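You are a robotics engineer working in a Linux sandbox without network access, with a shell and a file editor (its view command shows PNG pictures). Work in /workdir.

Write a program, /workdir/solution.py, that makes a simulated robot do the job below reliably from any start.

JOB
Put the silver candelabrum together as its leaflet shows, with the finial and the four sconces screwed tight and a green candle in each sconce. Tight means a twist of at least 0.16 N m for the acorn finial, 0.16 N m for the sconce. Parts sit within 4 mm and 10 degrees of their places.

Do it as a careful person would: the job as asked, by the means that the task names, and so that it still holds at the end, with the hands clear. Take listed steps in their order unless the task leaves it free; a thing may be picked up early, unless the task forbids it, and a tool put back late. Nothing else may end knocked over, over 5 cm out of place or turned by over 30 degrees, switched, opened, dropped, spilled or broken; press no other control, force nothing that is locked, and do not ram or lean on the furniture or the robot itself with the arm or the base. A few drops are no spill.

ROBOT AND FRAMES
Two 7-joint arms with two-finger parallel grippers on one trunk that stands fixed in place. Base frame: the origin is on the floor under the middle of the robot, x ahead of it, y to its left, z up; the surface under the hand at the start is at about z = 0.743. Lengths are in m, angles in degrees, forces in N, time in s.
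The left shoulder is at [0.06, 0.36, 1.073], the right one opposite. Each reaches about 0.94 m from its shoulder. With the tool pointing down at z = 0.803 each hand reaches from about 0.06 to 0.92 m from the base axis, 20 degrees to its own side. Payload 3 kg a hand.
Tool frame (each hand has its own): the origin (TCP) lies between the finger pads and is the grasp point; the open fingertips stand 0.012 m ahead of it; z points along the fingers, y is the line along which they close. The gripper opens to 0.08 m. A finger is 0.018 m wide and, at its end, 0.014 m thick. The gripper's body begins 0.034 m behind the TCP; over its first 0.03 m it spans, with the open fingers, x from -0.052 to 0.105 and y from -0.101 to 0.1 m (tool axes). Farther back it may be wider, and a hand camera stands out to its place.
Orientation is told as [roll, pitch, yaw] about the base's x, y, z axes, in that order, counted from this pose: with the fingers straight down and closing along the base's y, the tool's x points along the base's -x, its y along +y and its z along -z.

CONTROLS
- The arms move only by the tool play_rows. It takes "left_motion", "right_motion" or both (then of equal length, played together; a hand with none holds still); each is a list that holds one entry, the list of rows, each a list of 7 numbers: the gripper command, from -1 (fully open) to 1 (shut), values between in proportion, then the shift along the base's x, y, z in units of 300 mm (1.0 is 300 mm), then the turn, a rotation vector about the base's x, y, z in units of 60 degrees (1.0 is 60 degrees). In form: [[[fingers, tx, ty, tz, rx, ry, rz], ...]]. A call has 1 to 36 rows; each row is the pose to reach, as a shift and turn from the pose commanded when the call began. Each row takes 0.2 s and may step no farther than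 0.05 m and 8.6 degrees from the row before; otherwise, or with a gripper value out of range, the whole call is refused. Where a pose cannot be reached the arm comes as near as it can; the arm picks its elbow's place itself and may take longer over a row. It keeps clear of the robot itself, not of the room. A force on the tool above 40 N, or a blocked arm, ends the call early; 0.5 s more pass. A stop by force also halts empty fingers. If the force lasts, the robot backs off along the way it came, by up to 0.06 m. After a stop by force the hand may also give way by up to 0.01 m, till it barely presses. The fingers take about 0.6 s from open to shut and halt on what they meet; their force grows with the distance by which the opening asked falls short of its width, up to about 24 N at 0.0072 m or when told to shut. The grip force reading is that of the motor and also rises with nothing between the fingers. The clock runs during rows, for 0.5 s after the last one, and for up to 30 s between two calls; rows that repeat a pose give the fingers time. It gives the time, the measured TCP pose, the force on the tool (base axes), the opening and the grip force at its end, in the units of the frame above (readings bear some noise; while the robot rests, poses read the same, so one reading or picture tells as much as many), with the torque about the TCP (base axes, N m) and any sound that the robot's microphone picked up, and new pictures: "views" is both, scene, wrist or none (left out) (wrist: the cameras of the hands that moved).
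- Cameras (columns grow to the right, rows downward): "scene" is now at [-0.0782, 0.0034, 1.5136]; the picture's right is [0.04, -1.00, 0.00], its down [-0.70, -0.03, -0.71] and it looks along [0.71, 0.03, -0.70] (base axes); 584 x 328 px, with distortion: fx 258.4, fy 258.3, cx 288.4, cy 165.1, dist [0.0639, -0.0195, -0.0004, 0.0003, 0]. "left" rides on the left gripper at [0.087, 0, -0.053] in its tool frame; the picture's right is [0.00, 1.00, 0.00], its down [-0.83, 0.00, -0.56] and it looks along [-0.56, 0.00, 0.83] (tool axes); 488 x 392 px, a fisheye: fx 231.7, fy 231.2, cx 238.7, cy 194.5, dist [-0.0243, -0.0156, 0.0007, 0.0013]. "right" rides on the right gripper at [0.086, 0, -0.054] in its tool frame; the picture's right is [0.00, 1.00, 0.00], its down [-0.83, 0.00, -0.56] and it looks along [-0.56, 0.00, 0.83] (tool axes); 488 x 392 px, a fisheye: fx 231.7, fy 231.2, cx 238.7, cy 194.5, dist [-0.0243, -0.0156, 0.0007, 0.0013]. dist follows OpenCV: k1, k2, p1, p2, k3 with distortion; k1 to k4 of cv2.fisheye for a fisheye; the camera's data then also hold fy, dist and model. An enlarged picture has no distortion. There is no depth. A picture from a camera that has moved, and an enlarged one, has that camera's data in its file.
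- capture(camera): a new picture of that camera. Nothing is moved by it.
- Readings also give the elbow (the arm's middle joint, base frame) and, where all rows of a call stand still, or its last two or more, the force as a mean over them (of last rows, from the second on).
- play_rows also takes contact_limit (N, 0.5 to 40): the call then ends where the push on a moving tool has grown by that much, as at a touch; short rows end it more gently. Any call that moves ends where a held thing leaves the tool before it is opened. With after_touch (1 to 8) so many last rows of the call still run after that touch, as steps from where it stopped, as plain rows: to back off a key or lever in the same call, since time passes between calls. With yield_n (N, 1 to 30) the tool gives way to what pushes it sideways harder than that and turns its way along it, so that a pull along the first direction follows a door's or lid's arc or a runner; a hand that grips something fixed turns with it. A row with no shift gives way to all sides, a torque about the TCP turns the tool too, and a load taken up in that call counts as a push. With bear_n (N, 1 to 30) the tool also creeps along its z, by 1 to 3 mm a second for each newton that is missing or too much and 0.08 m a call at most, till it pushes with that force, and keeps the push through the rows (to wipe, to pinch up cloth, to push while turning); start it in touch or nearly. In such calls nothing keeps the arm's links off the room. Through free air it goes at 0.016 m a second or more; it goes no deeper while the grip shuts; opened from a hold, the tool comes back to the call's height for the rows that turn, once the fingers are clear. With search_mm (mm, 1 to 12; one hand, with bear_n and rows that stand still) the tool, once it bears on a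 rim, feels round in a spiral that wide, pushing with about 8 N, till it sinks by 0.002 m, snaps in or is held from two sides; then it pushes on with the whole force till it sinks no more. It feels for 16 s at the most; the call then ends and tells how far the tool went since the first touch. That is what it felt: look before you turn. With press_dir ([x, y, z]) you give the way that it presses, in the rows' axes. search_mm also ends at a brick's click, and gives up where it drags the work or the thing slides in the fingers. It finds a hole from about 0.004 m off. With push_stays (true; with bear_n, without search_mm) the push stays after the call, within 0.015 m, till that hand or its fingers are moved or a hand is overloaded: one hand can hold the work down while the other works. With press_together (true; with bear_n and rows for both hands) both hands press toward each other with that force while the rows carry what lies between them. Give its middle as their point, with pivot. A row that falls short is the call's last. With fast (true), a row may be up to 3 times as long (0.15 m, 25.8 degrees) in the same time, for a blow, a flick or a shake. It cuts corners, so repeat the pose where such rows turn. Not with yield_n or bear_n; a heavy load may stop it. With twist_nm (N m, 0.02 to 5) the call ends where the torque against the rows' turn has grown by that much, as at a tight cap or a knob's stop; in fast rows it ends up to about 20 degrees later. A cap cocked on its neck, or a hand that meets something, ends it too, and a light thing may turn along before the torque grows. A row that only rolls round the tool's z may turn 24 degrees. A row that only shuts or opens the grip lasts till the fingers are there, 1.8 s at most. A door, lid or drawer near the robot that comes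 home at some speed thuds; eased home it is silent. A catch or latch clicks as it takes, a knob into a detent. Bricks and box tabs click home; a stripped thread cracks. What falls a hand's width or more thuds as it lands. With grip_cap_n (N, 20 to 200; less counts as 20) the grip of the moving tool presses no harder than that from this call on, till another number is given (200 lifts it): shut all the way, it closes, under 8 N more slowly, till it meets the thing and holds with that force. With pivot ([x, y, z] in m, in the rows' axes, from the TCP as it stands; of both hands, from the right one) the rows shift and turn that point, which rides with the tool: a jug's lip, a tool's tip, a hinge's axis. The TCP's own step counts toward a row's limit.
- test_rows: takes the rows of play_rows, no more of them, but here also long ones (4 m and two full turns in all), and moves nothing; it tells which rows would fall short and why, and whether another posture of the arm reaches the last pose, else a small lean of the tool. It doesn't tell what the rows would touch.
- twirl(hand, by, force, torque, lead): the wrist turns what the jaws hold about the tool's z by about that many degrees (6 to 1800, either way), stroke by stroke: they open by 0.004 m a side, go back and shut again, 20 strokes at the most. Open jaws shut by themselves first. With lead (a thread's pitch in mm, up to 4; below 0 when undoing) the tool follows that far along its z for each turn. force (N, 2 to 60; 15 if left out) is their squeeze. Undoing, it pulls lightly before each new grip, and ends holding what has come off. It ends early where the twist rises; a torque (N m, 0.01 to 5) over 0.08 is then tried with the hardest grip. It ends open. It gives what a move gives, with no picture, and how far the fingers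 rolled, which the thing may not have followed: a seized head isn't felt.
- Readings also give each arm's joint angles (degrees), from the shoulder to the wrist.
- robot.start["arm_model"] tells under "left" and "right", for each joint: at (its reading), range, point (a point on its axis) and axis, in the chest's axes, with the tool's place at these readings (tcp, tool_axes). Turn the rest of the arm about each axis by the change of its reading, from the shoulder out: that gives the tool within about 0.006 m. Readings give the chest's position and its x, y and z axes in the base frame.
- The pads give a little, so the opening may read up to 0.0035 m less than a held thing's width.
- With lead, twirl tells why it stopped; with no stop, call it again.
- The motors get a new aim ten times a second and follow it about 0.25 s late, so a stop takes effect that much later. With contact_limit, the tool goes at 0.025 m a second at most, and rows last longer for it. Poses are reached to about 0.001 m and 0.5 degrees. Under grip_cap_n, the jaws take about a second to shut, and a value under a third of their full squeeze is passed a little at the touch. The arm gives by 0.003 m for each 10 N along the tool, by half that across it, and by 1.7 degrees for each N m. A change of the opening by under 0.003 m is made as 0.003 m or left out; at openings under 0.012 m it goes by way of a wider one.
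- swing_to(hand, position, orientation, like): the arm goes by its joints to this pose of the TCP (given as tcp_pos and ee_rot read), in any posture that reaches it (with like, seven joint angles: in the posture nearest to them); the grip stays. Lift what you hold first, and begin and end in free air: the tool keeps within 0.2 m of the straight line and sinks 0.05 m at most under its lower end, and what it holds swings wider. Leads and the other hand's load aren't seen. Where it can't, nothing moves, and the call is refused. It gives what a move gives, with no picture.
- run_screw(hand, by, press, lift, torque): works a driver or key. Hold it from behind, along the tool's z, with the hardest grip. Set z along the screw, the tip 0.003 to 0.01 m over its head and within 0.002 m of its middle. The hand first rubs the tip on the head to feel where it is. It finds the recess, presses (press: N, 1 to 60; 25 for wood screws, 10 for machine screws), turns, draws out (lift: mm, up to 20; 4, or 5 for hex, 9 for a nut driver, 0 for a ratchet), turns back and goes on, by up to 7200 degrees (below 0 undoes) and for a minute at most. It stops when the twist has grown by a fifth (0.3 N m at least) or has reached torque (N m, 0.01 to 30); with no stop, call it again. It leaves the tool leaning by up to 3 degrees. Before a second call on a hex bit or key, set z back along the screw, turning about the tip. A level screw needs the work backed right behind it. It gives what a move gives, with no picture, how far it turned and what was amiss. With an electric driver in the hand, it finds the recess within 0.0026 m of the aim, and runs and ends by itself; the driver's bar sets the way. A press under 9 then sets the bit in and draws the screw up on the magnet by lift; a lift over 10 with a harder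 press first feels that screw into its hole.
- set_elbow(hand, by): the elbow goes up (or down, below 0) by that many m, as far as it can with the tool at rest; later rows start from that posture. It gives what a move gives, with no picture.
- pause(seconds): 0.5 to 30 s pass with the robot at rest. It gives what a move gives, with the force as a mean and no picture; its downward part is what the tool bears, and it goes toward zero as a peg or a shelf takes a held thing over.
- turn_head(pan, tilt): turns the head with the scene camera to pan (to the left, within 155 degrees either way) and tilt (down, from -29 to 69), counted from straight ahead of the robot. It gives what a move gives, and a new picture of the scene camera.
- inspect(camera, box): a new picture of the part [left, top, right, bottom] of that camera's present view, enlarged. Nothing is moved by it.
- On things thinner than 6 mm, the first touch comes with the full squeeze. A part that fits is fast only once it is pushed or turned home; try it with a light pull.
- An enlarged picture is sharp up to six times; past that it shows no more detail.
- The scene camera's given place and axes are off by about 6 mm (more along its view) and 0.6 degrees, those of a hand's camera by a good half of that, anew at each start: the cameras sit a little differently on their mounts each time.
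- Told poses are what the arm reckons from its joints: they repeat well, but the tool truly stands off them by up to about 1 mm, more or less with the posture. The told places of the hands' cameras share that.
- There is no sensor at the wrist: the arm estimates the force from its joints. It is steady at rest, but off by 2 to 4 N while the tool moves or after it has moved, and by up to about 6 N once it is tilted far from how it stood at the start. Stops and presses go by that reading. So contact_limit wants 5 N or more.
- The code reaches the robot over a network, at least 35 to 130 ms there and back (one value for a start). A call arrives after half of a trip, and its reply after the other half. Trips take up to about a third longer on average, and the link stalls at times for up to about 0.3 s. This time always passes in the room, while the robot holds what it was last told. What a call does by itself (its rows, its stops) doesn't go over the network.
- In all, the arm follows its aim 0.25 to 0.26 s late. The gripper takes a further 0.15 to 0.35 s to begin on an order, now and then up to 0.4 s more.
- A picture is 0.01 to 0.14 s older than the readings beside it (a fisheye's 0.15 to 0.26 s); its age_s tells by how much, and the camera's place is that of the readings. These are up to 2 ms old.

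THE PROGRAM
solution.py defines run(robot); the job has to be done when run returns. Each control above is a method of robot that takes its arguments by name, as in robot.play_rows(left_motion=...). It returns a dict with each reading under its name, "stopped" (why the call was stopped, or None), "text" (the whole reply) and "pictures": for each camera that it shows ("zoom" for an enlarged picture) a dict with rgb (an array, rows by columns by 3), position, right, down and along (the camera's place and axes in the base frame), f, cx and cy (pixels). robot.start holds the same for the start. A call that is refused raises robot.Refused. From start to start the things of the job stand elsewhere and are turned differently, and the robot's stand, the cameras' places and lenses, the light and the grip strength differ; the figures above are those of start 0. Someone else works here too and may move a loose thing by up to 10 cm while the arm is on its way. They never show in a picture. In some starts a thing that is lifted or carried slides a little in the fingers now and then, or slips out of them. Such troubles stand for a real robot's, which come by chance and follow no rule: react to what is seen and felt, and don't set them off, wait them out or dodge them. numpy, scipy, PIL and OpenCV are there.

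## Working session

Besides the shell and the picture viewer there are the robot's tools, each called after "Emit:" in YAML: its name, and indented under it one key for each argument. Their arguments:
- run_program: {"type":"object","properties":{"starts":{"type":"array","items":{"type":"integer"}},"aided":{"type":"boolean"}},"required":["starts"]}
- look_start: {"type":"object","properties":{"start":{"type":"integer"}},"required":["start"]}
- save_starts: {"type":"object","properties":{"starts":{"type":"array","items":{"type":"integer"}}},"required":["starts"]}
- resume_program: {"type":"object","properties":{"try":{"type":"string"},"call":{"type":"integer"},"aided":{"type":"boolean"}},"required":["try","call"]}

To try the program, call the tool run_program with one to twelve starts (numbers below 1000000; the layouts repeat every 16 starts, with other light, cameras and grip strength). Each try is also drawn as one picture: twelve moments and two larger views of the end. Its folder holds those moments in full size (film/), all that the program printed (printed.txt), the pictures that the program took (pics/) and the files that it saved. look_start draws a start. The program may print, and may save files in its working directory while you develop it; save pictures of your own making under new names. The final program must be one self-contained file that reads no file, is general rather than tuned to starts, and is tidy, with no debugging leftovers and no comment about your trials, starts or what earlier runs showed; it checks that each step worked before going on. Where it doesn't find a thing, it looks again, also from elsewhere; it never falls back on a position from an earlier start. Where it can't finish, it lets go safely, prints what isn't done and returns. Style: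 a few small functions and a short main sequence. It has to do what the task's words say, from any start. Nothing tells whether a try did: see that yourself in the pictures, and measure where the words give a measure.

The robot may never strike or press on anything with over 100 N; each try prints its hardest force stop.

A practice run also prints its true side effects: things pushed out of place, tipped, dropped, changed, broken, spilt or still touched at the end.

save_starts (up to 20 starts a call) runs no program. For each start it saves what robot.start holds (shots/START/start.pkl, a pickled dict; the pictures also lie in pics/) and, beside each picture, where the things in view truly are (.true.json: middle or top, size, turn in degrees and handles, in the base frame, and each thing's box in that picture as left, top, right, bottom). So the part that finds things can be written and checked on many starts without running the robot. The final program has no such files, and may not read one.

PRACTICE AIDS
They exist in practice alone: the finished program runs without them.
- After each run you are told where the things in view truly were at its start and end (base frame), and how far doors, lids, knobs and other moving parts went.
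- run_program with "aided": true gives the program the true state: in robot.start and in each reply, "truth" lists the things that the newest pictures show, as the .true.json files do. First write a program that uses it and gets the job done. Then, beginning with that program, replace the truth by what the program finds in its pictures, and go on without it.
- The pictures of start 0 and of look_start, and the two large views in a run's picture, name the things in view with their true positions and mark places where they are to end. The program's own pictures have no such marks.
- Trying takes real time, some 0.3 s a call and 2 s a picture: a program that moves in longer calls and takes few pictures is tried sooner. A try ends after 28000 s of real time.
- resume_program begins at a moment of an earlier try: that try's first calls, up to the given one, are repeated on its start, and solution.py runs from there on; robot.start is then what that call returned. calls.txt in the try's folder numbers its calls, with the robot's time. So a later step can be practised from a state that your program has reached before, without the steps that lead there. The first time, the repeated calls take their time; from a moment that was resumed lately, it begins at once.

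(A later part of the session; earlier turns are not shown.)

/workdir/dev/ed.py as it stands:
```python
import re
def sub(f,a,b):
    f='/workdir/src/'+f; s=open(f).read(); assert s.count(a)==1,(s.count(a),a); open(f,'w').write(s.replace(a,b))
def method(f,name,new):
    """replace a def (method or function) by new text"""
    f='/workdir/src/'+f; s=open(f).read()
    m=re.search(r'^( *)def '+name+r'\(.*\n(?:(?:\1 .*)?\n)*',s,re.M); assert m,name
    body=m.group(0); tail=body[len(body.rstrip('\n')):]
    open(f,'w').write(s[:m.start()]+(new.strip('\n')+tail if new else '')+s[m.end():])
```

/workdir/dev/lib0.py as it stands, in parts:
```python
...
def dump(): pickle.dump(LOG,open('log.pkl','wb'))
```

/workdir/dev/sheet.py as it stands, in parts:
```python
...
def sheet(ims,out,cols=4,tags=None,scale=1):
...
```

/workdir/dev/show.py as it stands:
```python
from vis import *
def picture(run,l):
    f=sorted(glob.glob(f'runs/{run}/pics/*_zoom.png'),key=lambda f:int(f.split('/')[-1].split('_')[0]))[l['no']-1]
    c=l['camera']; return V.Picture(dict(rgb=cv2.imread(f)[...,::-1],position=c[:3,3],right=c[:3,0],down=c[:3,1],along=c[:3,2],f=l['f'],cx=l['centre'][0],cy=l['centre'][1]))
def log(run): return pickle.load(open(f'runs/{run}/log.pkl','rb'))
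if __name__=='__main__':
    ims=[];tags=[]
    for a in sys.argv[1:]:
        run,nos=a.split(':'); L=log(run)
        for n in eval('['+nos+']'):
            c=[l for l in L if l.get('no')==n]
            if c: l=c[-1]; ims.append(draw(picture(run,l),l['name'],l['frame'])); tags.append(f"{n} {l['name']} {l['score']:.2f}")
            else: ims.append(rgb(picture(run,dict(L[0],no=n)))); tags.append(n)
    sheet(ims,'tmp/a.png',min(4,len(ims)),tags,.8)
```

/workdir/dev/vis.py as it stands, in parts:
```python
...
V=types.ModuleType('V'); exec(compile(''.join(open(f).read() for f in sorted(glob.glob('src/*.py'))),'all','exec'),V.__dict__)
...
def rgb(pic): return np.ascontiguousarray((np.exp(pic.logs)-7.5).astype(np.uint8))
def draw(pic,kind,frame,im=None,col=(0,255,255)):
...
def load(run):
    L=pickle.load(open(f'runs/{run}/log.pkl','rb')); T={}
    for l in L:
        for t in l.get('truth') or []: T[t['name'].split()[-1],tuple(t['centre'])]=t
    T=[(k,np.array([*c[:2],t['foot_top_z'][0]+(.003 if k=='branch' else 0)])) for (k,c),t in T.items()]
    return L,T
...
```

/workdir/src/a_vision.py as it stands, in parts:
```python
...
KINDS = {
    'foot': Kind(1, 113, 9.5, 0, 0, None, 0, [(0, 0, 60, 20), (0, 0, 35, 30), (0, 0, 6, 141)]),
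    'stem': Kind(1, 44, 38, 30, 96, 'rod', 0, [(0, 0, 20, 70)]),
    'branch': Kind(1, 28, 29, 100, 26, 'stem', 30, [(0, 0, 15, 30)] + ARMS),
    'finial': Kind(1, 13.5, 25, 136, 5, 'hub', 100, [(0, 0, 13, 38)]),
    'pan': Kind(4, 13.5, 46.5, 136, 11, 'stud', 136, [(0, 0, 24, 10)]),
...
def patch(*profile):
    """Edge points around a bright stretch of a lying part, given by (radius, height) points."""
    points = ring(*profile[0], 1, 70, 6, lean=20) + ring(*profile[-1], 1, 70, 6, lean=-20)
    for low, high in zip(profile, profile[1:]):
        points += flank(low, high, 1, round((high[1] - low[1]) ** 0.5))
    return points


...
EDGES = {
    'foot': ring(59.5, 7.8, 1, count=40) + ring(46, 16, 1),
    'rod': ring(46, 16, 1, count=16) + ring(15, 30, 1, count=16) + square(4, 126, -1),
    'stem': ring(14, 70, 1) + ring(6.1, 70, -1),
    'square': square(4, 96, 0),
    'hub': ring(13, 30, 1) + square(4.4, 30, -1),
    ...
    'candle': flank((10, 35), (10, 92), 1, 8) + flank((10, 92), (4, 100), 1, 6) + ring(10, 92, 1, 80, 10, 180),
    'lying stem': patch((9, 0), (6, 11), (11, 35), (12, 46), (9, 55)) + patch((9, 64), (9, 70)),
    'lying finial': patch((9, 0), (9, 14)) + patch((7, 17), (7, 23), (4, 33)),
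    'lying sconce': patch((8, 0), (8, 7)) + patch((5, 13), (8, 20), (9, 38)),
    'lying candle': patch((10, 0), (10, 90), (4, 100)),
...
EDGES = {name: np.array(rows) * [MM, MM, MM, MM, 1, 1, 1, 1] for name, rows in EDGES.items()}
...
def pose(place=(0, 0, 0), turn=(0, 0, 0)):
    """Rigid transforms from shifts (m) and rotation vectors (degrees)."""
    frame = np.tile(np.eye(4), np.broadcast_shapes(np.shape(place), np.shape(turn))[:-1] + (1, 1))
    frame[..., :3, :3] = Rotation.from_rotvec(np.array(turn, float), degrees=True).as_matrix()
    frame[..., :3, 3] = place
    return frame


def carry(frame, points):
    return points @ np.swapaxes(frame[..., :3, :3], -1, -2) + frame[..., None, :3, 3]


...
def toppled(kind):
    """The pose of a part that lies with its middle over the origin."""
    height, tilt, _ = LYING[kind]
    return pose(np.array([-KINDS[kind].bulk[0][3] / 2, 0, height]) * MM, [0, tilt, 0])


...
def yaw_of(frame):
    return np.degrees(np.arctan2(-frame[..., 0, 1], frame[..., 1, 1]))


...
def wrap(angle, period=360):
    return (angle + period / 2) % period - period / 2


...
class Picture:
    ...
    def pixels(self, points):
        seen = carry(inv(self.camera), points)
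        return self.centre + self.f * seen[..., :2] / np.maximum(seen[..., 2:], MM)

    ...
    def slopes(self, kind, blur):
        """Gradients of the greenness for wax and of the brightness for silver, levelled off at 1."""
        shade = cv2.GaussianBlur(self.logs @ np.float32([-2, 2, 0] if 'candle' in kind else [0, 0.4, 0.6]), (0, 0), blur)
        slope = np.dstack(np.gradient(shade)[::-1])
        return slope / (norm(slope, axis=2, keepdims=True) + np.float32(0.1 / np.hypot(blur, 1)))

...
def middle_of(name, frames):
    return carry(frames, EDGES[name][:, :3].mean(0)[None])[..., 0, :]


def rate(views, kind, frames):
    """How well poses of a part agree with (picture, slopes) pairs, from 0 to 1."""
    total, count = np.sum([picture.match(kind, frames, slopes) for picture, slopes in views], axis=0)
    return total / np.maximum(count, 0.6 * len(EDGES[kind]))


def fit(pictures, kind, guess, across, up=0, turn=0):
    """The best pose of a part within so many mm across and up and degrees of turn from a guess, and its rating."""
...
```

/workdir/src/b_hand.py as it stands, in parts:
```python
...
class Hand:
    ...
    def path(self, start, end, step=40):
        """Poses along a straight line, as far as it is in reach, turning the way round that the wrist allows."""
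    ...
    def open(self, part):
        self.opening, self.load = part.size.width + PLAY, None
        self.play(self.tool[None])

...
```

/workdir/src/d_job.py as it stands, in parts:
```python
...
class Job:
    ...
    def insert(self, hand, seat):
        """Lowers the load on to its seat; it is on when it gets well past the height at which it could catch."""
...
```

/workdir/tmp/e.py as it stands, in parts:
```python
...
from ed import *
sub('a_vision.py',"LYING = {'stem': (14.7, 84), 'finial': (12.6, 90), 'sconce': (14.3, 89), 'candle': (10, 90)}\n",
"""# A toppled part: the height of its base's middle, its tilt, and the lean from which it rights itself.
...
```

```bash
cd /workdir; for r in runs/029*; do echo "== $r"; awk '/FOUND/{f=1} /DROP|FOUND|MISHAP/||(f&&!/SURVEY|STOP|EXPECT/)' $r/trace.txt | sed 's/^\[[0-9]* [0-9]*s\] *//; s/ d \[[^]]*\]//; s/  */ /g' | cut -c1-125; done
```

```text
== runs/029_start12
MISHAP the foot is not seen where it is expected
DROP 24 stem [0.665, 0.247, 0.763] 84
DROP 28 finial [0.618, 0.129, 0.758] 90
DROP 32 sconce [0.603, -0.299, 0.76] 89
DROP 36 candle [0.563, -0.717, 0.755] 90
FOUND 16 [('stem', [(1, True)]), ('finial', [(2, True)]), ('sconce', [(0, True)]), ('candle', [(98, True)])]
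FOUND 16 [('stem', [(1, True)]), ('finial', [(3, True)]), ('sconce', [(0, True)]), ('candle', [(1, True)])]
#45 lying stem 0.61 2.4 err [-2.9 -0.3 6.4] tilt 84
PICK left stem [0.664 0.24 0.765] y71 t0
SPOT [0.681 0.059 0.761]
#46 lying stem 0.49 3.3 err [3.7 0.9 1.5] tilt 84
PICK right stem [0.645 0.037 0.765] y1 t26
SPOT [ 0.567 -0.216 0.746]
RIGHTED 47 stem [0.565, -0.218, 0.78] 0
#48 lying finial 0.30 180.0 err [-3.5 5.5 0.8] tilt 90
#49 lying finial 0.42 2.9 err [ 1.4 -0.8 0.8] tilt 90
PICK right finial [0.616 0.133 0.762] y86 t26
SPOT [0.564 0.042 0.746]
RIGHTED 50 finial [0.565, 0.043, 0.764] 0
#51 lying sconce 0.45 2.7 err [0.4 0.3 0.8] tilt 89
PICK right sconce [ 0.612 -0.298 0.762] y177 t26
SPOT [ 0.605 -0.296 0.746]
RIGHTED 52 sconce [0.604, -0.296, 0.764] 0
#53 lying candle 0.81 180.0 err [-1.9 1.4 1.2] tilt 90
MISHAP there is no way to grip the candle
RIGHTED 54 candle [0.563, -0.717, 0.755] 90
== runs/029_start13
DROP 18 stem [0.649, 0.151, 0.749] 84
DROP 22 finial [0.597, -0.118, 0.744] 90
DROP 26 sconce [0.516, -0.74, 0.746] 89
DROP 30 candle [0.838, 0.016, 0.742] 90
FOUND 16 [('stem', [(3, True)]), ('finial', [(3, True)]), ('sconce', [(0, True)]), ('candle', [(6, True)])]
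FOUND 16 [('stem', [(4, True)]), ('finial', [(4, True)]), ('sconce', [(1, True)]), ('candle', [(5, True)])]
#39 lying stem 0.50 0.1 err [-0.7 -2.3 10. ] tilt 84
PICK left stem [0.658 0.151 0.751] y10 t0
SPOT [0.586 0.082 0.747]
#40 lying stem 0.47 5.7 err [-4.4 -0.1 1.5] tilt 84
PICK right stem [0.624 0.076 0.751] y131 t26
SPOT [0.62 0.13 0.732]
RIGHTED 41 stem [0.624, 0.129, 0.767] 0
#42 lying finial 0.57 6.5 err [0.5 1.5 0.8] tilt 90
PICK right finial [ 0.592 -0.118 0.746] y-6 t0
SPOT [ 0.525 -0.381 0.745]
#43 lying finial 0.24 172.5 err [-5.8 2.6 0.8] tilt 90
#44 lying finial 0.43 7.7 err [3.5 2. 0.8] tilt 90
PICK right finial [ 0.541 -0.381 0.748] y-177 t26
SPOT [0.713 0.011 0.732]
SHORT right [0.715 0.012 0.75 ] [ 0.2 -0.2 5. ] [ 0.2 0.2 -0.2] [28.6, 60.0, 1.7, 96.1, 2.0, -20.2, -183.5]
RIGHTED 45 finial [0.705, 0.01, 0.751] 0
#46 lying sconce 0.31 0.7 err [-9.7 11.3 0.8] tilt 89
#47 lying sconce 0.40 171.3 err [1.3 1.4 0.8] tilt 89
MISHAP there is no way to grip the sconce
RIGHTED 48 sconce [0.516, -0.74, 0.746] 89
SHORT right [0.937 0.054 0.902] [-75.6 -35.2 1.3] [ 0.5 -0. -0. ] [26.8, 72.3, -3.2, 35.6, 0.7, 46.2, 4.5]
SHORT right [0.937 0.054 0.904] [-76.5 -36.6 -0.9] [-0.1 -0.2 -0.3] [26.6, 70.5, -2.7, 39.1, 1.0, 44.3, 3.6]
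SHORT right [0.937 0.054 0.833] [-79.8 -38.2 0.3] [-0.1 0.2 0.2] [26.4, 78.6, -2.6, 34.2, 1.0, 41.5, 4.3]
#49 lying candle 0.78 0.3 err [ 0.3 -0.2 0.2] tilt 90
PICK right candle [0.814 0.006 0.748] y-4 t26
SPOT [ 0.56 -0.122 0.732]
RIGHTED 50 candle [0.56, -0.123, 0.782] 0
== runs/029_start14
DROP 18 stem [0.636, 0.19, 0.764] 84
DROP 22 finial [0.592, 0.08, 0.759] 90
DROP 26 sconce [0.618, -0.158, 0.761] 89
DROP 30 candle [0.583, -0.06, 0.757] 90
FOUND 16 [('stem', [(2, True)]), ('finial', [(3, True)]), ('sconce', [(2, True)]), ('candle', [(1, True)])]
FOUND 16 [('stem', [(223, False)]), ('finial', [(3, True)]), ('sconce', [(2, True)]), ('candle', [(0, True)])]
#39 lying stem 0.51 1.1 err [-10.5 -1.3 -8. ] tilt 84
PICK left stem [0.644 0.192 0.767] y24 t0
SPOT [0.687 0.038 0.762]
#40 lying stem 0.41 0.4 err [0.6 3.5 1.9] tilt 84
PICK right stem [0.719 0.011 0.767] y108 t26
SPOT [0.706 0.02 0.748]
RIGHTED 41 stem [0.709, 0.02, 0.782] 0
#42 lying finial 0.59 0.9 err [-0.5 0.1 1.2] tilt 90
PICK right finial [0.587 0.083 0.761] y-76 t0
SPOT [0.578 0.101 0.76 ]
#43 lying finial 0.27 115.2 err [-10.1 -7.7 1.2] tilt 90
#44 lying finial 0.53 1.0 err [ 3.5 -0.5 1.2] tilt 90
PICK right finial [0.595 0.104 0.764] y154 t26
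SPOT [0.6 0.151 0.748]
RIGHTED 45 finial [0.6, 0.149, 0.766] 0
#46 lying sconce 0.56 0.8 err [-0.5 0.2 1.2] tilt 89
PICK right sconce [ 0.626 -0.154 0.762] y4 t0
SPOT [ 0.557 -0.162 0.762]
#47 lying sconce 0.46 0.6 err [-0.1 0.3 1.2] tilt 89
PICK right sconce [ 0.583 -0.152 0.764] y-179 t26
SPOT [ 0.574 -0.17 0.748]
RIGHTED 48 sconce [0.574, -0.171, 0.766] 0
#49 lying candle 0.84 0.0 err [-0. -0.3 0.6] tilt 90
PICK right candle [ 0.606 -0.048 0.764] y-2 t40
SPOT [ 0.539 -0.098 0.758]
#50 lying candle 0.74 179.3 err [-1.7 -1.1 0.6] tilt 90
MISHAP there is no way to grip the candle
RIGHTED 51 candle [0.584, -0.074, 0.757] 90
== runs/029_start15
DROP 18 stem [0.585, 0.251, 0.755] 84
DROP 22 finial [0.596, 0.392, 0.75] 90
DROP 26 sconce [0.764, 0.172, 0.752] 89
DROP 30 candle [0.599, -0.047, 0.747] 90
FOUND 16 [('stem', [(225, False)]), ('finial', [(4, True)]), ('sconce', [(181, True)]), ('candle', [(1, True)])]
FOUND 16 [('stem', [(220, False)]), ('finial', [(3, True)]), ('sconce', [(195, True)]), ('candle', [(2, True)])]
#39 lying stem 0.62 178.5 err [0.2 1.1 4.2] tilt 84
#40 lying stem 0.62 178.4 err [0.4 1.1 4.3] tilt 84
#41 lying stem 0.62 178.3 err [0.2 1.2 4. ] tilt 84
#42 lying stem 0.62 178.4 err [0.6 1.4 4.4] tilt 84
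#43 lying stem 0.62 178.4 err [0.5 1. 4.5] tilt 84
#44 lying stem 0.62 178.3 err [0.7 1.2 4.2] tilt 84
#45 lying stem 0.62 178.5 err [0.6 1.2 3.9] tilt 84
#46 lying stem 0.62 178.2 err [0.6 1.2 4.5] tilt 84
MISHAP the stem does not stay in its place
RIGHTED 47 stem [0.585, 0.251, 0.755] 84
#48 lying finial 0.59 0.2 err [0. 0.8 2.7] tilt 90
PICK left finial [0.59 0.39 0.754] y8 t0
SPOT [0.553 0.113 0.753]
#49 lying finial 0.21 106.8 err [ -3.9 -11.9 2.9] tilt 90
#50 lying finial 0.46 1.2 err [2.9 2.5 2.9] tilt 90
PICK right finial [0.565 0.125 0.757] y-176 t26
SPOT [0.58 0.135 0.74 ]
RIGHTED 51 finial [0.58, 0.134, 0.756] 0
#52 lying sconce 0.45 179.6 err [ 3. 4.2 -7. ] tilt 89
#53 lying sconce 0.45 180.0 err [ 2.9 4.4 -7.1] tilt 89
#54 lying sconce 0.45 180.0 err [ 2.9 4.2 -7.1] tilt 89
#55 lying sconce 0.45 179.7 err [ 2.8 4.2 -7. ] tilt 89
#56 lying sconce 0.43 178.9 err [ 2.2 5.3 -6.8] tilt 89
#57 lying sconce 0.45 180.0 err [ 3. 4.1 -7. ] tilt 89
#58 lying sconce 0.44 180.0 err [ 2.8 4.2 -7. ] tilt 89
#59 lying sconce 0.45 180.0 err [ 3.1 4.2 -7.1] tilt 89
MISHAP the sconce does not stay in its place
RIGHTED 60 sconce [0.764, 0.172, 0.752] 89
#61 lying candle 0.76 179.7 err [-2.3 -1.2 3.3] tilt 90
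MISHAP there is no way to grip the candle
RIGHTED 62 candle [0.599, -0.047, 0.747] 90
== runs/029_start19
DROP 18 stem [0.662, 0.198, 0.756] 84
MISHAP the fingers missed the finial
MISHAP the sconce has slipped
DROP 32 candle [0.816, 0.029, 0.748] 90
FOUND 16 [('stem', [(5, True)]), ('candle', [(4, True)])]
FOUND 16 [('stem', [(5, True)]), ('candle', [(4, True)])]
#41 lying stem 0.47 0.3 err [-1.9 -0.9 9.5] tilt 84
PICK left stem [0.675 0.201 0.76 ] y4 t0
SPOT [ 0.579 -0.002 0.755]
#42 lying stem 0.07 180.0 err [ 61.4 187.7 -3.6] tilt 84
#43 lying stem 0.12 95.7 err [ 59.6 184.1 1.9] tilt 84
MISHAP the stem is not seen where it is expected
RIGHTED 44 stem [0.611, 0.004, 0.756] 84
SHORT right [0.904 0.077 0.91 ] [-57.7 -30.1 0.3] [-0. -0. 0.1] [33.2, 71.3, -15.2, 37.5, 17.7, 46.4, -5.5]
SHORT right [0.904 0.077 0.911] [-57.7 -30. 0. ] [-0. -0. 0.1] [33.2, 71.3, -15.2, 37.5, 17.7, 46.4, -5.5]
SHORT right [0.904 0.077 0.842] [-61.2 -31.9 -0.1] [-0. -0. 0.1] [32.6, 77.9, -14.0, 35.5, 17.5, 41.7, -5.5]
#45 lying candle 0.78 0.3 err [-1.5 -1.2 2.3] tilt 90
SHORT right [0.899 0.075 0.91 ] [-52.6 -26.9 -0.2] [-0.2 -0.1 -0.1] [34.3, 72.2, -18.4, 36.6, 21.7, 47.1, -7.1]
SHORT right [0.899 0.075 0.91 ] [-52.4 -27.6 0.1] [ 0.2 0.1 -0.3] [34.3, 72.3, -18.6, 36.4, 21.4, 47.4, -7.0]
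SHORT right [0.899 0.075 0.842] [-56.2 -29. -0.1] [ 0. -0. 0.4] [33.7, 78.4, -17.2, 35.1, 21.4, 42.3, -6.5]
#46 lying candle 0.79 0.3 err [-0.9 -1.3 2.3] tilt 90
PICK right candle [0.792 0.015 0.757] y1 t26
SPOT [ 0.553 -0.322 0.74 ]
RIGHTED 47 candle [0.551, -0.322, 0.788] 0
== runs/029_start24
DROP 18 stem [0.636, 0.29, 0.755] 84
DROP 22 finial [0.628, 0.134, 0.75] 90
MISHAP the fingers missed the sconce
DROP 31 candle [0.839, 0.042, 0.747] 90
FOUND 16 [('stem', [(5, True)]), ('finial', [(4, True)]), ('candle', [(96, True)])]
FOUND 16 [('stem', [(4, True)]), ('finial', [(3, True)]), ('candle', [(96, True)])]
#40 lying stem 0.47 1.1 err [-1.6 -2.4 -9.2] tilt 84
PICK left stem [0.647 0.29 0.757] y-7 t0
SPOT [ 0.559 -0.012 0.752]
#41 lying stem 0.07 124.9 err [ 87.1 321.9 -2.4] tilt 84
#42 lying stem 0.11 82.9 err [ 74.1 322.7 4. ] tilt 84
MISHAP the stem is not seen where it is expected
RIGHTED 43 stem [0.566, -0.043, 0.755] 84
#44 lying finial 0.58 0.4 err [ 0.3 -1.7 0.1] tilt 90
PICK right finial [0.623 0.134 0.751] y-60 t0
SPOT [0.574 0.06 0.75 ]
#45 lying finial 0.24 109.8 err [-9.7 -9.3 0.1] tilt 90
#46 lying finial 0.50 8.8 err [ 2.7 -0.5 0.1] tilt 90
PICK right finial [0.589 0.067 0.754] y156 t26
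SPOT [0.673 0.067 0.737]
RIGHTED 47 finial [0.666, 0.067, 0.756] 0
MISHAP there is no way to grip the candle
RIGHTED 48 candle [0.839, 0.042, 0.747] 90
```

```bash
cd /workdir && cat > tmp/q.py <<'EOF'
import sys; sys.path.insert(0,'dev')
from show import *
ims=[];tags=[]
for kind in ('stem','finial','sconce'):
  for run in sorted(glob.glob('runs/029*')):
    run=run[5:]
    for i,l in enumerate([l for l in log(run) if l.get('by')=='DROP']):
        if l['it']['tilt']>20 and i%3 and l['name']==kind:
            p=picture(run,l); c=p.pixels(np.array([l['it']['centre']]))[0]; h=170 if kind=='stem' else 100
            ims.append(cv2.resize(cv2.getRectSubPix(rgb(p),(2*h,2*h),tuple(c)),(200,200),interpolation=cv2.INTER_AREA)); tags.append(f"{run[9:]} {l['no']} {l['it']['tilt']}")
sheet(ims,'tmp/a.png',8,tags,1)
EOF
python3 tmp/q.py
```

```text
(no output)
```

View /workdir/tmp/a.png

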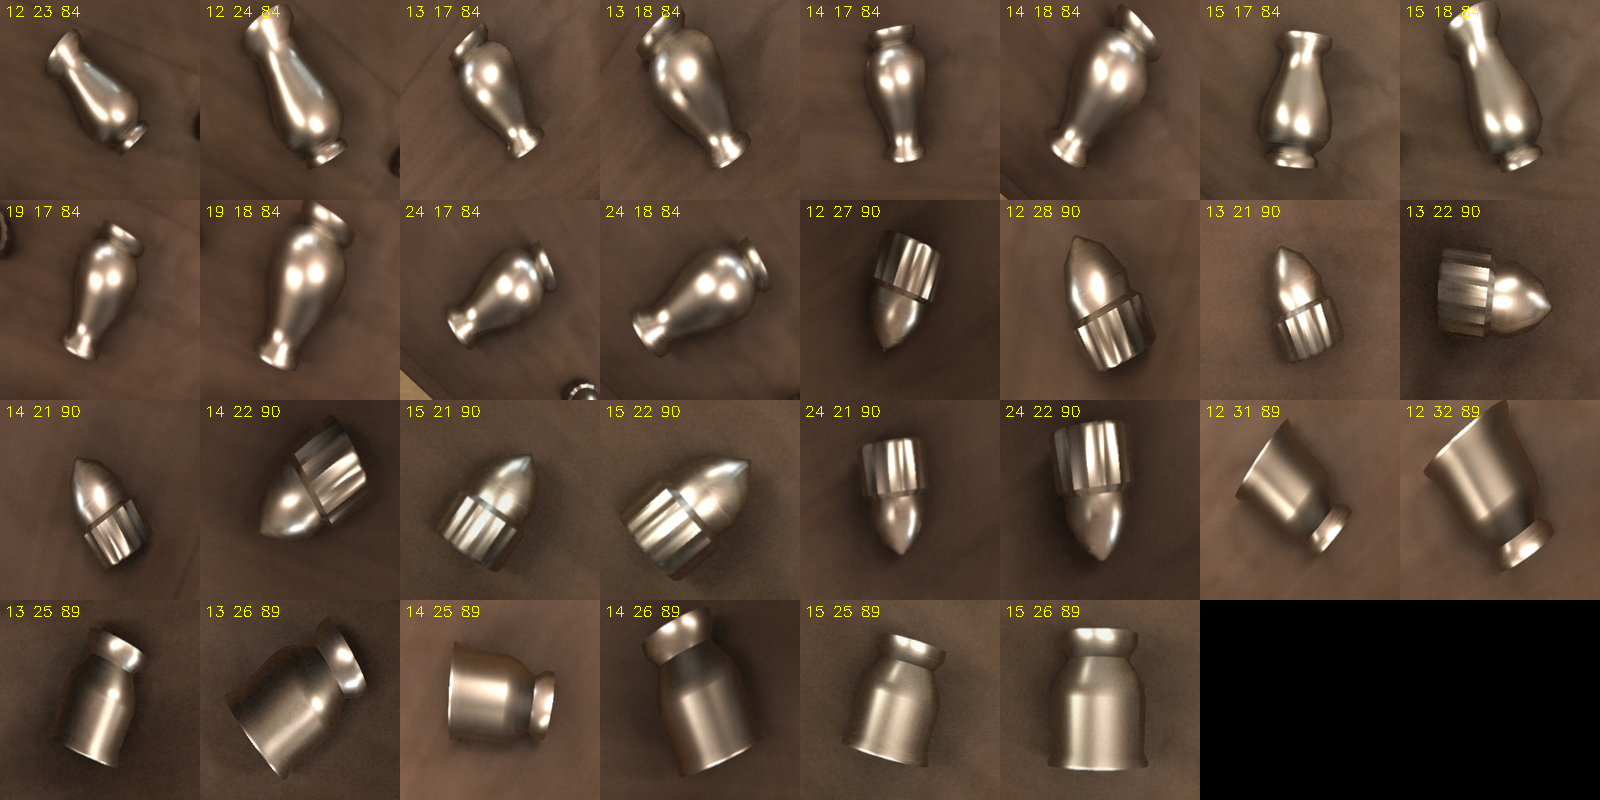

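```bash
cd /workdir && cat > dev/t11.py <<'EOF'
from show import *
import os
def data():
    if os.path.exists('tmp/lying.pkl'): D=pickle.load(open('tmp/lying.pkl','rb'))
    else:
        D=[]
        for run in sorted(glob.glob('runs/02[09]*')):
            run=run[5:]; L=[l for l in log(run) if l.get('by')=='DROP']
            for i in range(0,len(L),3):
                it=L[i+2]['it']; kind=L[i]['name']
                if not 60<it['tilt']<120 or kind not in V.LYING: continue
                P=[picture(run,l) for l in L[i:i+3]]
                f,s=max((V.fit(P[::-1],'lying '+kind,pose([*it['centre'][:2],L[i]['level']],[0,0,y])@V.toppled(kind),.5,0,45) for y in range(0,360,90)),key=lambda h:h[1])
                D+=[(run,kind,l,f) for l in L[i+1:i+3]]
        pickle.dump(D,open('tmp/lying.pkl','wb'))
    return [(run,kind,picture(run,l),f) for run,kind,l,f in D]
def flip(kind,f): m=pose(V.carry(f,np.array([[0,0,V.KINDS[kind].bulk[0][3]/2e3]]))[0]); return m@pose(turn=[0,0,180])@V.inv(m)@f
if __name__=='__main__':
    D=data(); ims=[]; tags=[]
    for K in V.LYING:
        R=[]
        for run,kind,p,f in D:
            if kind!=K: continue
            a,sa=V.fit([p],'lying '+kind,f,12,0,45); b,sb=V.fit([p],'lying '+kind,flip(kind,f),12,0,45)
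            e=(V.middle_of('lying '+kind,a)-V.middle_of('lying '+kind,f))@f[:3,:3]*1e3
            R.append([sa,sa-sb,e[1],e[2],V.wrap(V.yaw_of(a)-V.yaw_of(f))])
            c=p.pixels(V.middle_of('lying '+kind,f)[None])[0]; h=dict(stem=170,candle=200).get(kind,100)
            if len(R)<=8: ims.append(cv2.resize(cv2.getRectSubPix(draw(p,'lying '+kind,f),(2*h,2*h),tuple(c)),(200,200),interpolation=cv2.INTER_AREA)); tags.append(f'{sa:.2f} {sb:.2f}')
        R=np.array(R); print(K); print(R.T[:2].round(2)); print(R.T[2:].round(1))
    sheet(ims,'tmp/a.png',8,tags,1)
EOF
python3 dev/t11.py
```

```text
stem
[[0.59 0.55 0.47 0.41 0.48 0.45 0.65 0.54 0.46 0.43 0.43 0.4 ]
 [0.13 0.12 0.08 0.05 0.08 0.1  0.17 0.17 0.06 0.06 0.06 0.02]]
[[ 0.1 -0.7 -0.3  0.2  0.5  0.6  2.4  1.6 -0.1 -0.1 -2.5 -2.4]
 [ 0.1 -0.3  0.2 -0.  -0.5 -0.1  0.5  0.1  0.1 -0.3 -0.4 -0.5]
 [-0.3 -0.3  0.4  0.3  0.3 -0.3  0.9  1.  -0.2 -0.4  0.6  1. ]]
finial
[[0.65 0.64 0.63 0.59 0.57 0.58 0.63 0.6  0.58 0.58 0.59 0.58]
 [0.16 0.16 0.1  0.11 0.17 0.15 0.12 0.1  0.11 0.1  0.08 0.06]]
[[-2.7 -2.6 -0.1 -0.1 -1.  -2.4 -2.  -2.4  0.4 -1.6 -0.8 -0.5]
 [-0.4 -0.8  0.  -0.4  0.2 -0.  -1.9 -0.6  0.1 -0.   0.9  0. ]
 [ 8.5  8.6  1.1 -0.1  3.4  5.7  8.7  9.4 -2.   3.6  0.3 -0.3]]
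sconce
[[ 0.63  0.58  0.6   0.54  0.58  0.56  0.62  0.58  0.61  0.58  0.45  0.43]
 [ 0.17  0.17  0.16  0.11  0.19  0.18  0.13  0.15  0.19  0.15  0.   -0.01]]
[[-1.6 -0.5  2.   2.3  0.4  0.8 -0.8 -0.4 -0.5 -0.4 -0.1  0.2]
 [-0.8 -0.3  0.2 -0.1  0.6  0.7 -0.5 -0.4  0.4 -0.1 -0.1 -0.4]
 [ 0.5  1.7  2.5  3.1  0.3  1.2  8.6  8.7 -1.  -0.4 -0.5 -1.2]]
candle
[[ 0.84  0.82  0.73  0.73  0.83  0.83  0.83  0.82  0.84  0.84  0.82  0.82  0.84  0.83]
 [ 0.11  0.11 -0.11 -0.1   0.12  0.07  0.11  0.1   0.1   0.08  0.11  0.06  0.09  0.09]]
[[-1.3 -1.  -0.8 -1.3 -0.5 -0.2  0.7  0.5  1.1  0.6  1.1  0.7  0.9  0.6]
 [ 3.9  3.7  4.2  4.3  2.2  2.1  2.5  2.5  3.2  3.9  3.   2.8  3.4  3.3]
 [ 0.4  0.3 -1.2 -1.  -0.1  0.2 -0.1 -0.1 -0.2 -0.2  0.2 -0.2 -0.   0. ]]
```

View /workdir/tmp/a.png

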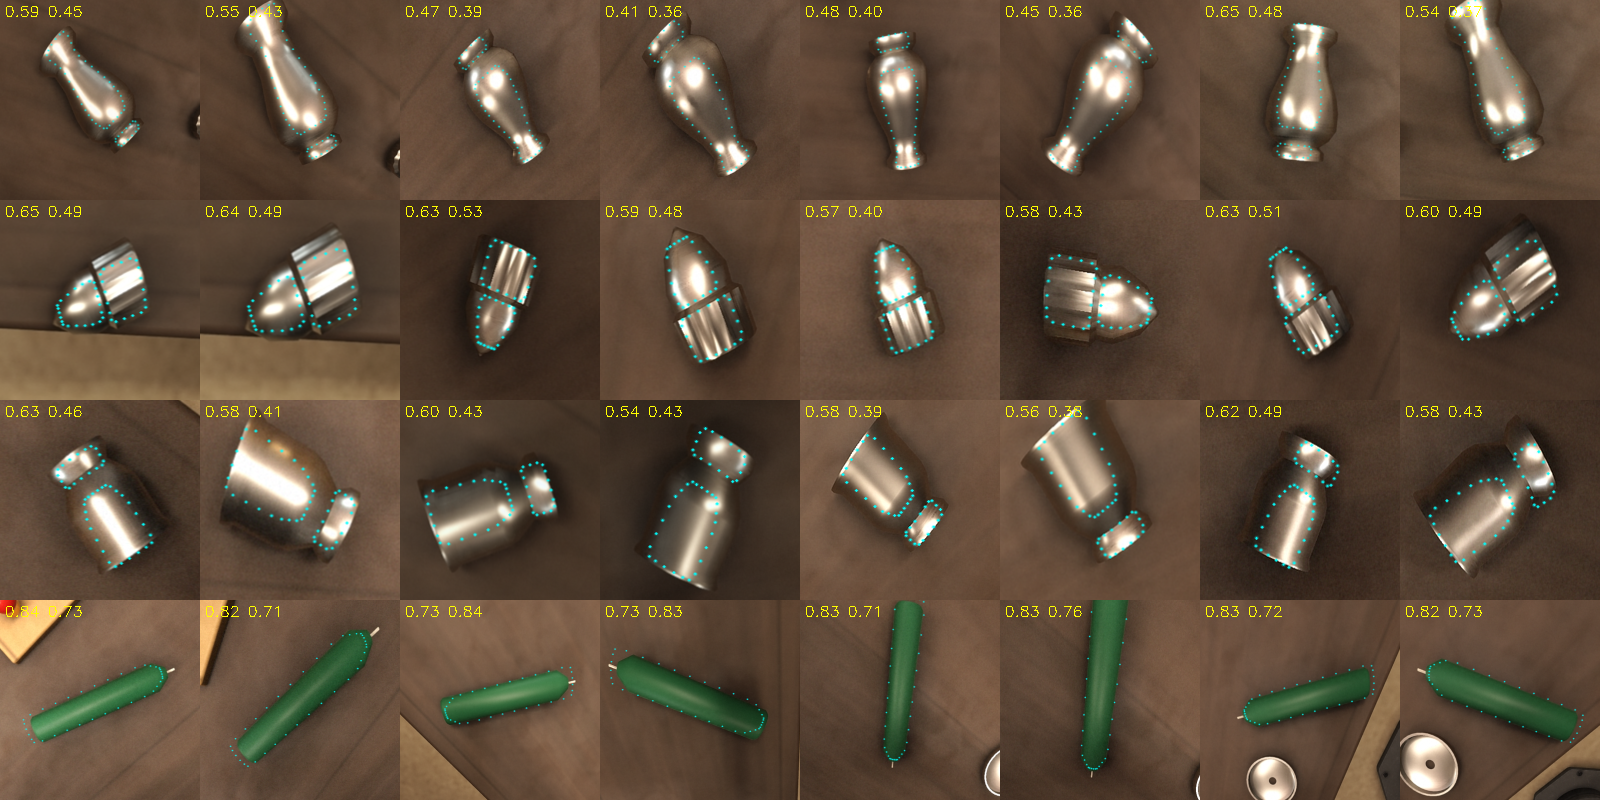

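```bash
cd /workdir && cat > dev/t12.py <<'EOF'
from t11 import *
from itertools import product
S=[V.MM]*4+[1]*4; K=sys.argv[1]; N='lying '+K
P0=dict(stem=[[(9, 0), (6, 11), (11, 35), (12, 46), (9, 55)],[(9, 64), (9, 70)]],finial=[[(9, 0), (9, 14)],[(7, 17), (7, 23), (4, 33)]],sconce=[[(8, 0), (8, 7)],[(5, 13), (8, 20), (9, 38)]])[K]
P1=dict(stem=[[(11, 0), (8, 11), (16, 35), (17, 46), (12, 57)],[(10, 64), (12, 70)]],finial=[[(11, 0), (11, 14)],[(9, 17), (9, 23), (4, 34)]],sconce=[[(12, 0), (11, 6)],[(9, 11), (13, 20), (14, 38)]])[K]
D=[]
g=np.array(list(product([-4,-3,-2,-1,0,1,2,3,4],[-2.5,-1.2,0,1.2,2.5],[-8,-4,0,4,8])),float)
for run,kind,p,f in data():
    if kind!=K: continue
    sl=p.slopes(N,1.3e-3*p.f/V.norm(f[:3,3]-p.camera[:3,3])); F=[]
    for h in (f,flip(K,f)):
        m=pose(V.middle_of(N,h),[0,0,V.yaw_of(h)]); F.append(m@pose(g*[1e-3,1e-3,0],g*[0,0,1])@V.inv(m)@h)
    D.append((p,sl,np.vstack(F)))
def ev(P):
    if any(b[1]-a[1]<2 for q in P for a,b in zip(q,q[1:])): return -9,None
    V.EDGES[N]=np.array(sum([V.patch(*q) for q in P],[]))*S
    s=np.array([V.rate([(p,sl)],N,F).reshape(2,-1) for p,sl,F in D]); a,b=s.max(2).T; e=g[s[:,0].argmax(1)]
    return .5*np.sort(a)[:6].mean()+np.sort(a-b)[:6].mean()-.02*abs(e[:,1]).mean(),(a.round(2),(a-b).round(2),e[:,1])
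for P in (P0,P1):
    P=[[list(x) for x in q] for q in P]; best=ev(P)
    for it in range(8):
        ch=0
        for q in P:
            for x in q:
                for j,d in product((0,1),(-2,-1,1,2)):
                    x[j]+=d; r=ev(P)
                    if r[0]>best[0]+.0015: best=r; ch=1
                    else: x[j]-=d
        if not ch: break
    print(K,P,round(best[0],3),*best[1],sep='\n  ')
EOF
(python3 dev/t12.py stem; python3 dev/t12.py finial) > tmp/o1 & python3 dev/t12.py sconce; wait; cat tmp/o1
```

```text
sconce
  [[[8, -2], [6, 6]], [[8, 13], [11, 18], [7, 38]]]
  0.389
  [0.64 0.58 0.64 0.6  0.63 0.63 0.6  0.6  0.64 0.65 0.49 0.48]
  [0.18 0.19 0.19 0.17 0.21 0.21 0.12 0.16 0.21 0.2  0.04 0.03]
  [-1.2  0.   1.2  1.2  0.   1.2  0.   0.   0.   0.   0.   0. ]
sconce
  [[[7, -2], [7, 6]], [[9, 14], [11, 20], [7, 38]]]
  0.378
  [0.64 0.58 0.63 0.6  0.65 0.64 0.61 0.6  0.64 0.66 0.49 0.49]
  [ 0.18  0.18  0.17  0.15  0.24  0.23  0.13  0.17  0.21  0.2   0.01 -0.01]
  [-1.2  0.   1.2  1.2  0.   0.   0.   0.   0.   0.   0.   0. ]
stem
  [[[10, -2], [6, 11], [8, 31], [15, 47], [15, 54]], [[10, 66], [6, 70]]]
  0.484
  [0.58 0.55 0.53 0.49 0.56 0.55 0.6  0.54 0.54 0.51 0.51 0.52]
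  [0.25 0.23 0.25 0.25 0.23 0.26 0.24 0.22 0.24 0.23 0.25 0.25]
  [ 0.   0.  -1.2  0.   0.   0.   2.5  1.2  0.   0.   0.   0. ]
stem
  [[[12, -3], [6, 16], [15, 36], [17, 49], [14, 56]], [[6, 66], [7, 68]]]
  0.502
  [0.53 0.53 0.52 0.52 0.56 0.55 0.55 0.52 0.53 0.52 0.48 0.5 ]
  [0.27 0.27 0.33 0.33 0.35 0.35 0.25 0.24 0.29 0.29 0.29 0.31]
  [-1.2 -1.2 -1.2 -1.2 -1.2  0.   2.5  2.5  0.   0.  -1.2 -1.2]
finial
  [[[9, -1], [10, 14]], [[5, 17], [8, 23], [1, 34]]]
  0.648
  [0.66 0.65 0.64 0.63 0.58 0.59 0.63 0.58 0.62 0.61 0.62 0.6 ]
  [0.57 0.52 0.46 0.39 0.34 0.35 0.38 0.46 0.41 0.38 0.34 0.38]
  [-2.5 -2.5  0.   0.   0.   0.  -1.2  0.   0.  -1.2  0.   0. ]
finial
  [[[9, -1], [10, 14]], [[5, 17], [7, 23], [1, 35]]]
  0.659
  [0.64 0.62 0.65 0.63 0.59 0.61 0.62 0.59 0.62 0.61 0.63 0.61]
  [0.5  0.46 0.44 0.4  0.35 0.36 0.4  0.43 0.38 0.39 0.34 0.38]
  [-2.5 -2.5  0.   0.   0.   0.   0.   0.   0.  -1.2  0.   0. ]
```

```bash
cd /workdir && cat > tmp/p.py <<'EOF'
import sys; sys.path.insert(0,'dev')
from ed import *
sub('a_vision.py',"patch((9, 0), (6, 11), (11, 35), (12, 46), (9, 55)) + patch((9, 64), (9, 70))","patch((11, -2), (6, 13), (12, 34), (16, 48), (14, 55)) + patch((9, 65), (7, 70))")
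sub('a_vision.py',"patch((9, 0), (9, 14)) + patch((7, 17), (7, 23), (4, 33))","patch((9, -1), (10, 14)) + patch((5, 17), (8, 23), (2, 34))")
sub('a_vision.py',"patch((8, 0), (8, 7)) + patch((5, 13), (8, 20), (9, 38))","patch((8, -2), (6, 6)) + patch((8, 13), (11, 18), (8, 38))")
EOF
python3 tmp/p.py; python3 dev/t11.py | head -18; cat > tmp/q.py <<'EOF'
import sys; sys.path.insert(0,'dev')
from t11 import *
ims=[];tags=[]
for run,kind,p,f in data():
    if kind=='sconce' and run.endswith('15'):
        for g in (f,flip(kind,f)):
            a,s=V.fit([p],'lying sconce',g,12,0,45); c=p.pixels(V.middle_of('lying '+kind,f)[None])[0]
            ims.append(cv2.resize(cv2.getRectSubPix(draw(p,'lying '+kind,a),(200,200),tuple(c)),(300,300))); tags.append(round(s,2))
sheet(ims,'tmp/a.png',4,tags,1)
EOF
python3 tmp/q.py
```

```text
stem
[[0.65 0.64 0.53 0.5  0.54 0.54 0.62 0.57 0.55 0.54 0.52 0.53]
 [0.28 0.26 0.24 0.21 0.23 0.26 0.24 0.23 0.23 0.24 0.21 0.2 ]]
[[-0.6 -1.2 -1.7 -0.8 -0.3 -0.   2.9  2.2 -0.6 -0.4 -2.2 -2.2]
 [ 0.8  0.9  1.1  1.5  0.9  1.6  1.5  1.4  1.4  1.2  0.8  1. ]
 [ 1.   0.5 -0.9 -0.5  0.1  1.1  0.9  1.1  0.4  1.   0.8  1.9]]
finial
[[0.66 0.65 0.66 0.62 0.59 0.61 0.63 0.59 0.62 0.6  0.64 0.62]
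 [0.22 0.21 0.19 0.17 0.24 0.22 0.18 0.17 0.23 0.2  0.21 0.19]]
[[-2.9 -2.7  0.2 -0.   0.2 -2.  -1.4 -1.9 -0.4 -1.2 -0.5 -0.4]
 [-0.2 -0.6  0.3 -0.1  0.4  0.1 -1.9 -0.4  0.   0.1  1.2  0.3]
 [ 7.7  7.8  1.7  0.2  0.   6.   9.3  9.5  4.1  4.7 -0.4 -0.7]]
sconce
[[0.64 0.6  0.64 0.61 0.64 0.64 0.62 0.61 0.64 0.66 0.47 0.47]
 [0.2  0.21 0.2  0.18 0.24 0.23 0.14 0.18 0.22 0.2  0.01 0.01]]
[[-1.5 -0.6  1.4  1.3  0.2  0.8 -0.1 -0.3 -0.4 -0.2 -0.4 -0.3]
 [ 0.1  0.4  1.1  1.   1.4  1.4  0.5  0.6  1.3  0.8  0.9  0.7]
 [ 0.5  1.8  1.2  1.3 -0.8 -0.6  9.2  8.9  0.1 -0.1 -0.1  0. ]]
```

View /workdir/tmp/a.png

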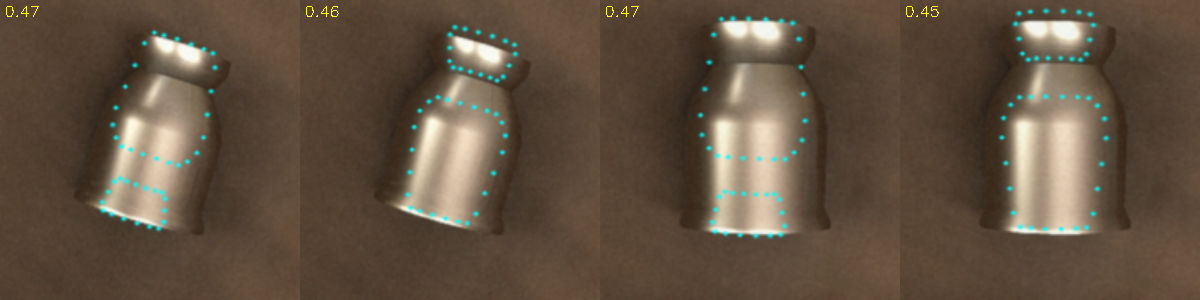

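```bash
cd /workdir && cat > tmp/q.py <<'EOF'
import sys; sys.path.insert(0,'dev')
from t11 import *
D=pickle.load(open('tmp/lying.pkl','rb'))
D=[(r,k,l,flip(k,f) if (k,r[-2:]) in(('sconce','15'),('candle','12')) else f) for r,k,l,f in D]
pickle.dump(D,open('tmp/lying.pkl','wb'))
EOF
python3 tmp/q.py; sed -i 's/\[-4,-3,-2,-1,0,1,2,3,4\]/range(-8,9)/' dev/t12.py; python3 dev/t12.py sconce
```

```text
sconce
  [[[6, 0], [5, 6]], [[0, 15], [8, 19], [11, 40]]]
  0.52
  [0.65 0.6  0.62 0.6  0.61 0.6  0.61 0.57 0.6  0.59 0.6  0.58]
  [0.27 0.27 0.31 0.27 0.32 0.31 0.24 0.22 0.31 0.27 0.26 0.24]
  [-1.2 -1.2  2.5  2.5  0.   1.2  1.2  0.   0.  -1.2  1.2  1.2]
sconce
  [[[7, -1], [5, 4]], [[3, 14], [8, 17], [11, 38]]]
  0.506
  [0.63 0.58 0.61 0.59 0.59 0.59 0.61 0.57 0.61 0.58 0.61 0.59]
  [0.24 0.25 0.29 0.25 0.29 0.3  0.22 0.22 0.29 0.24 0.27 0.25]
  [-1.2 -1.2  2.5  2.5  1.2  1.2  0.   0.   0.   0.   1.2  1.2]
```

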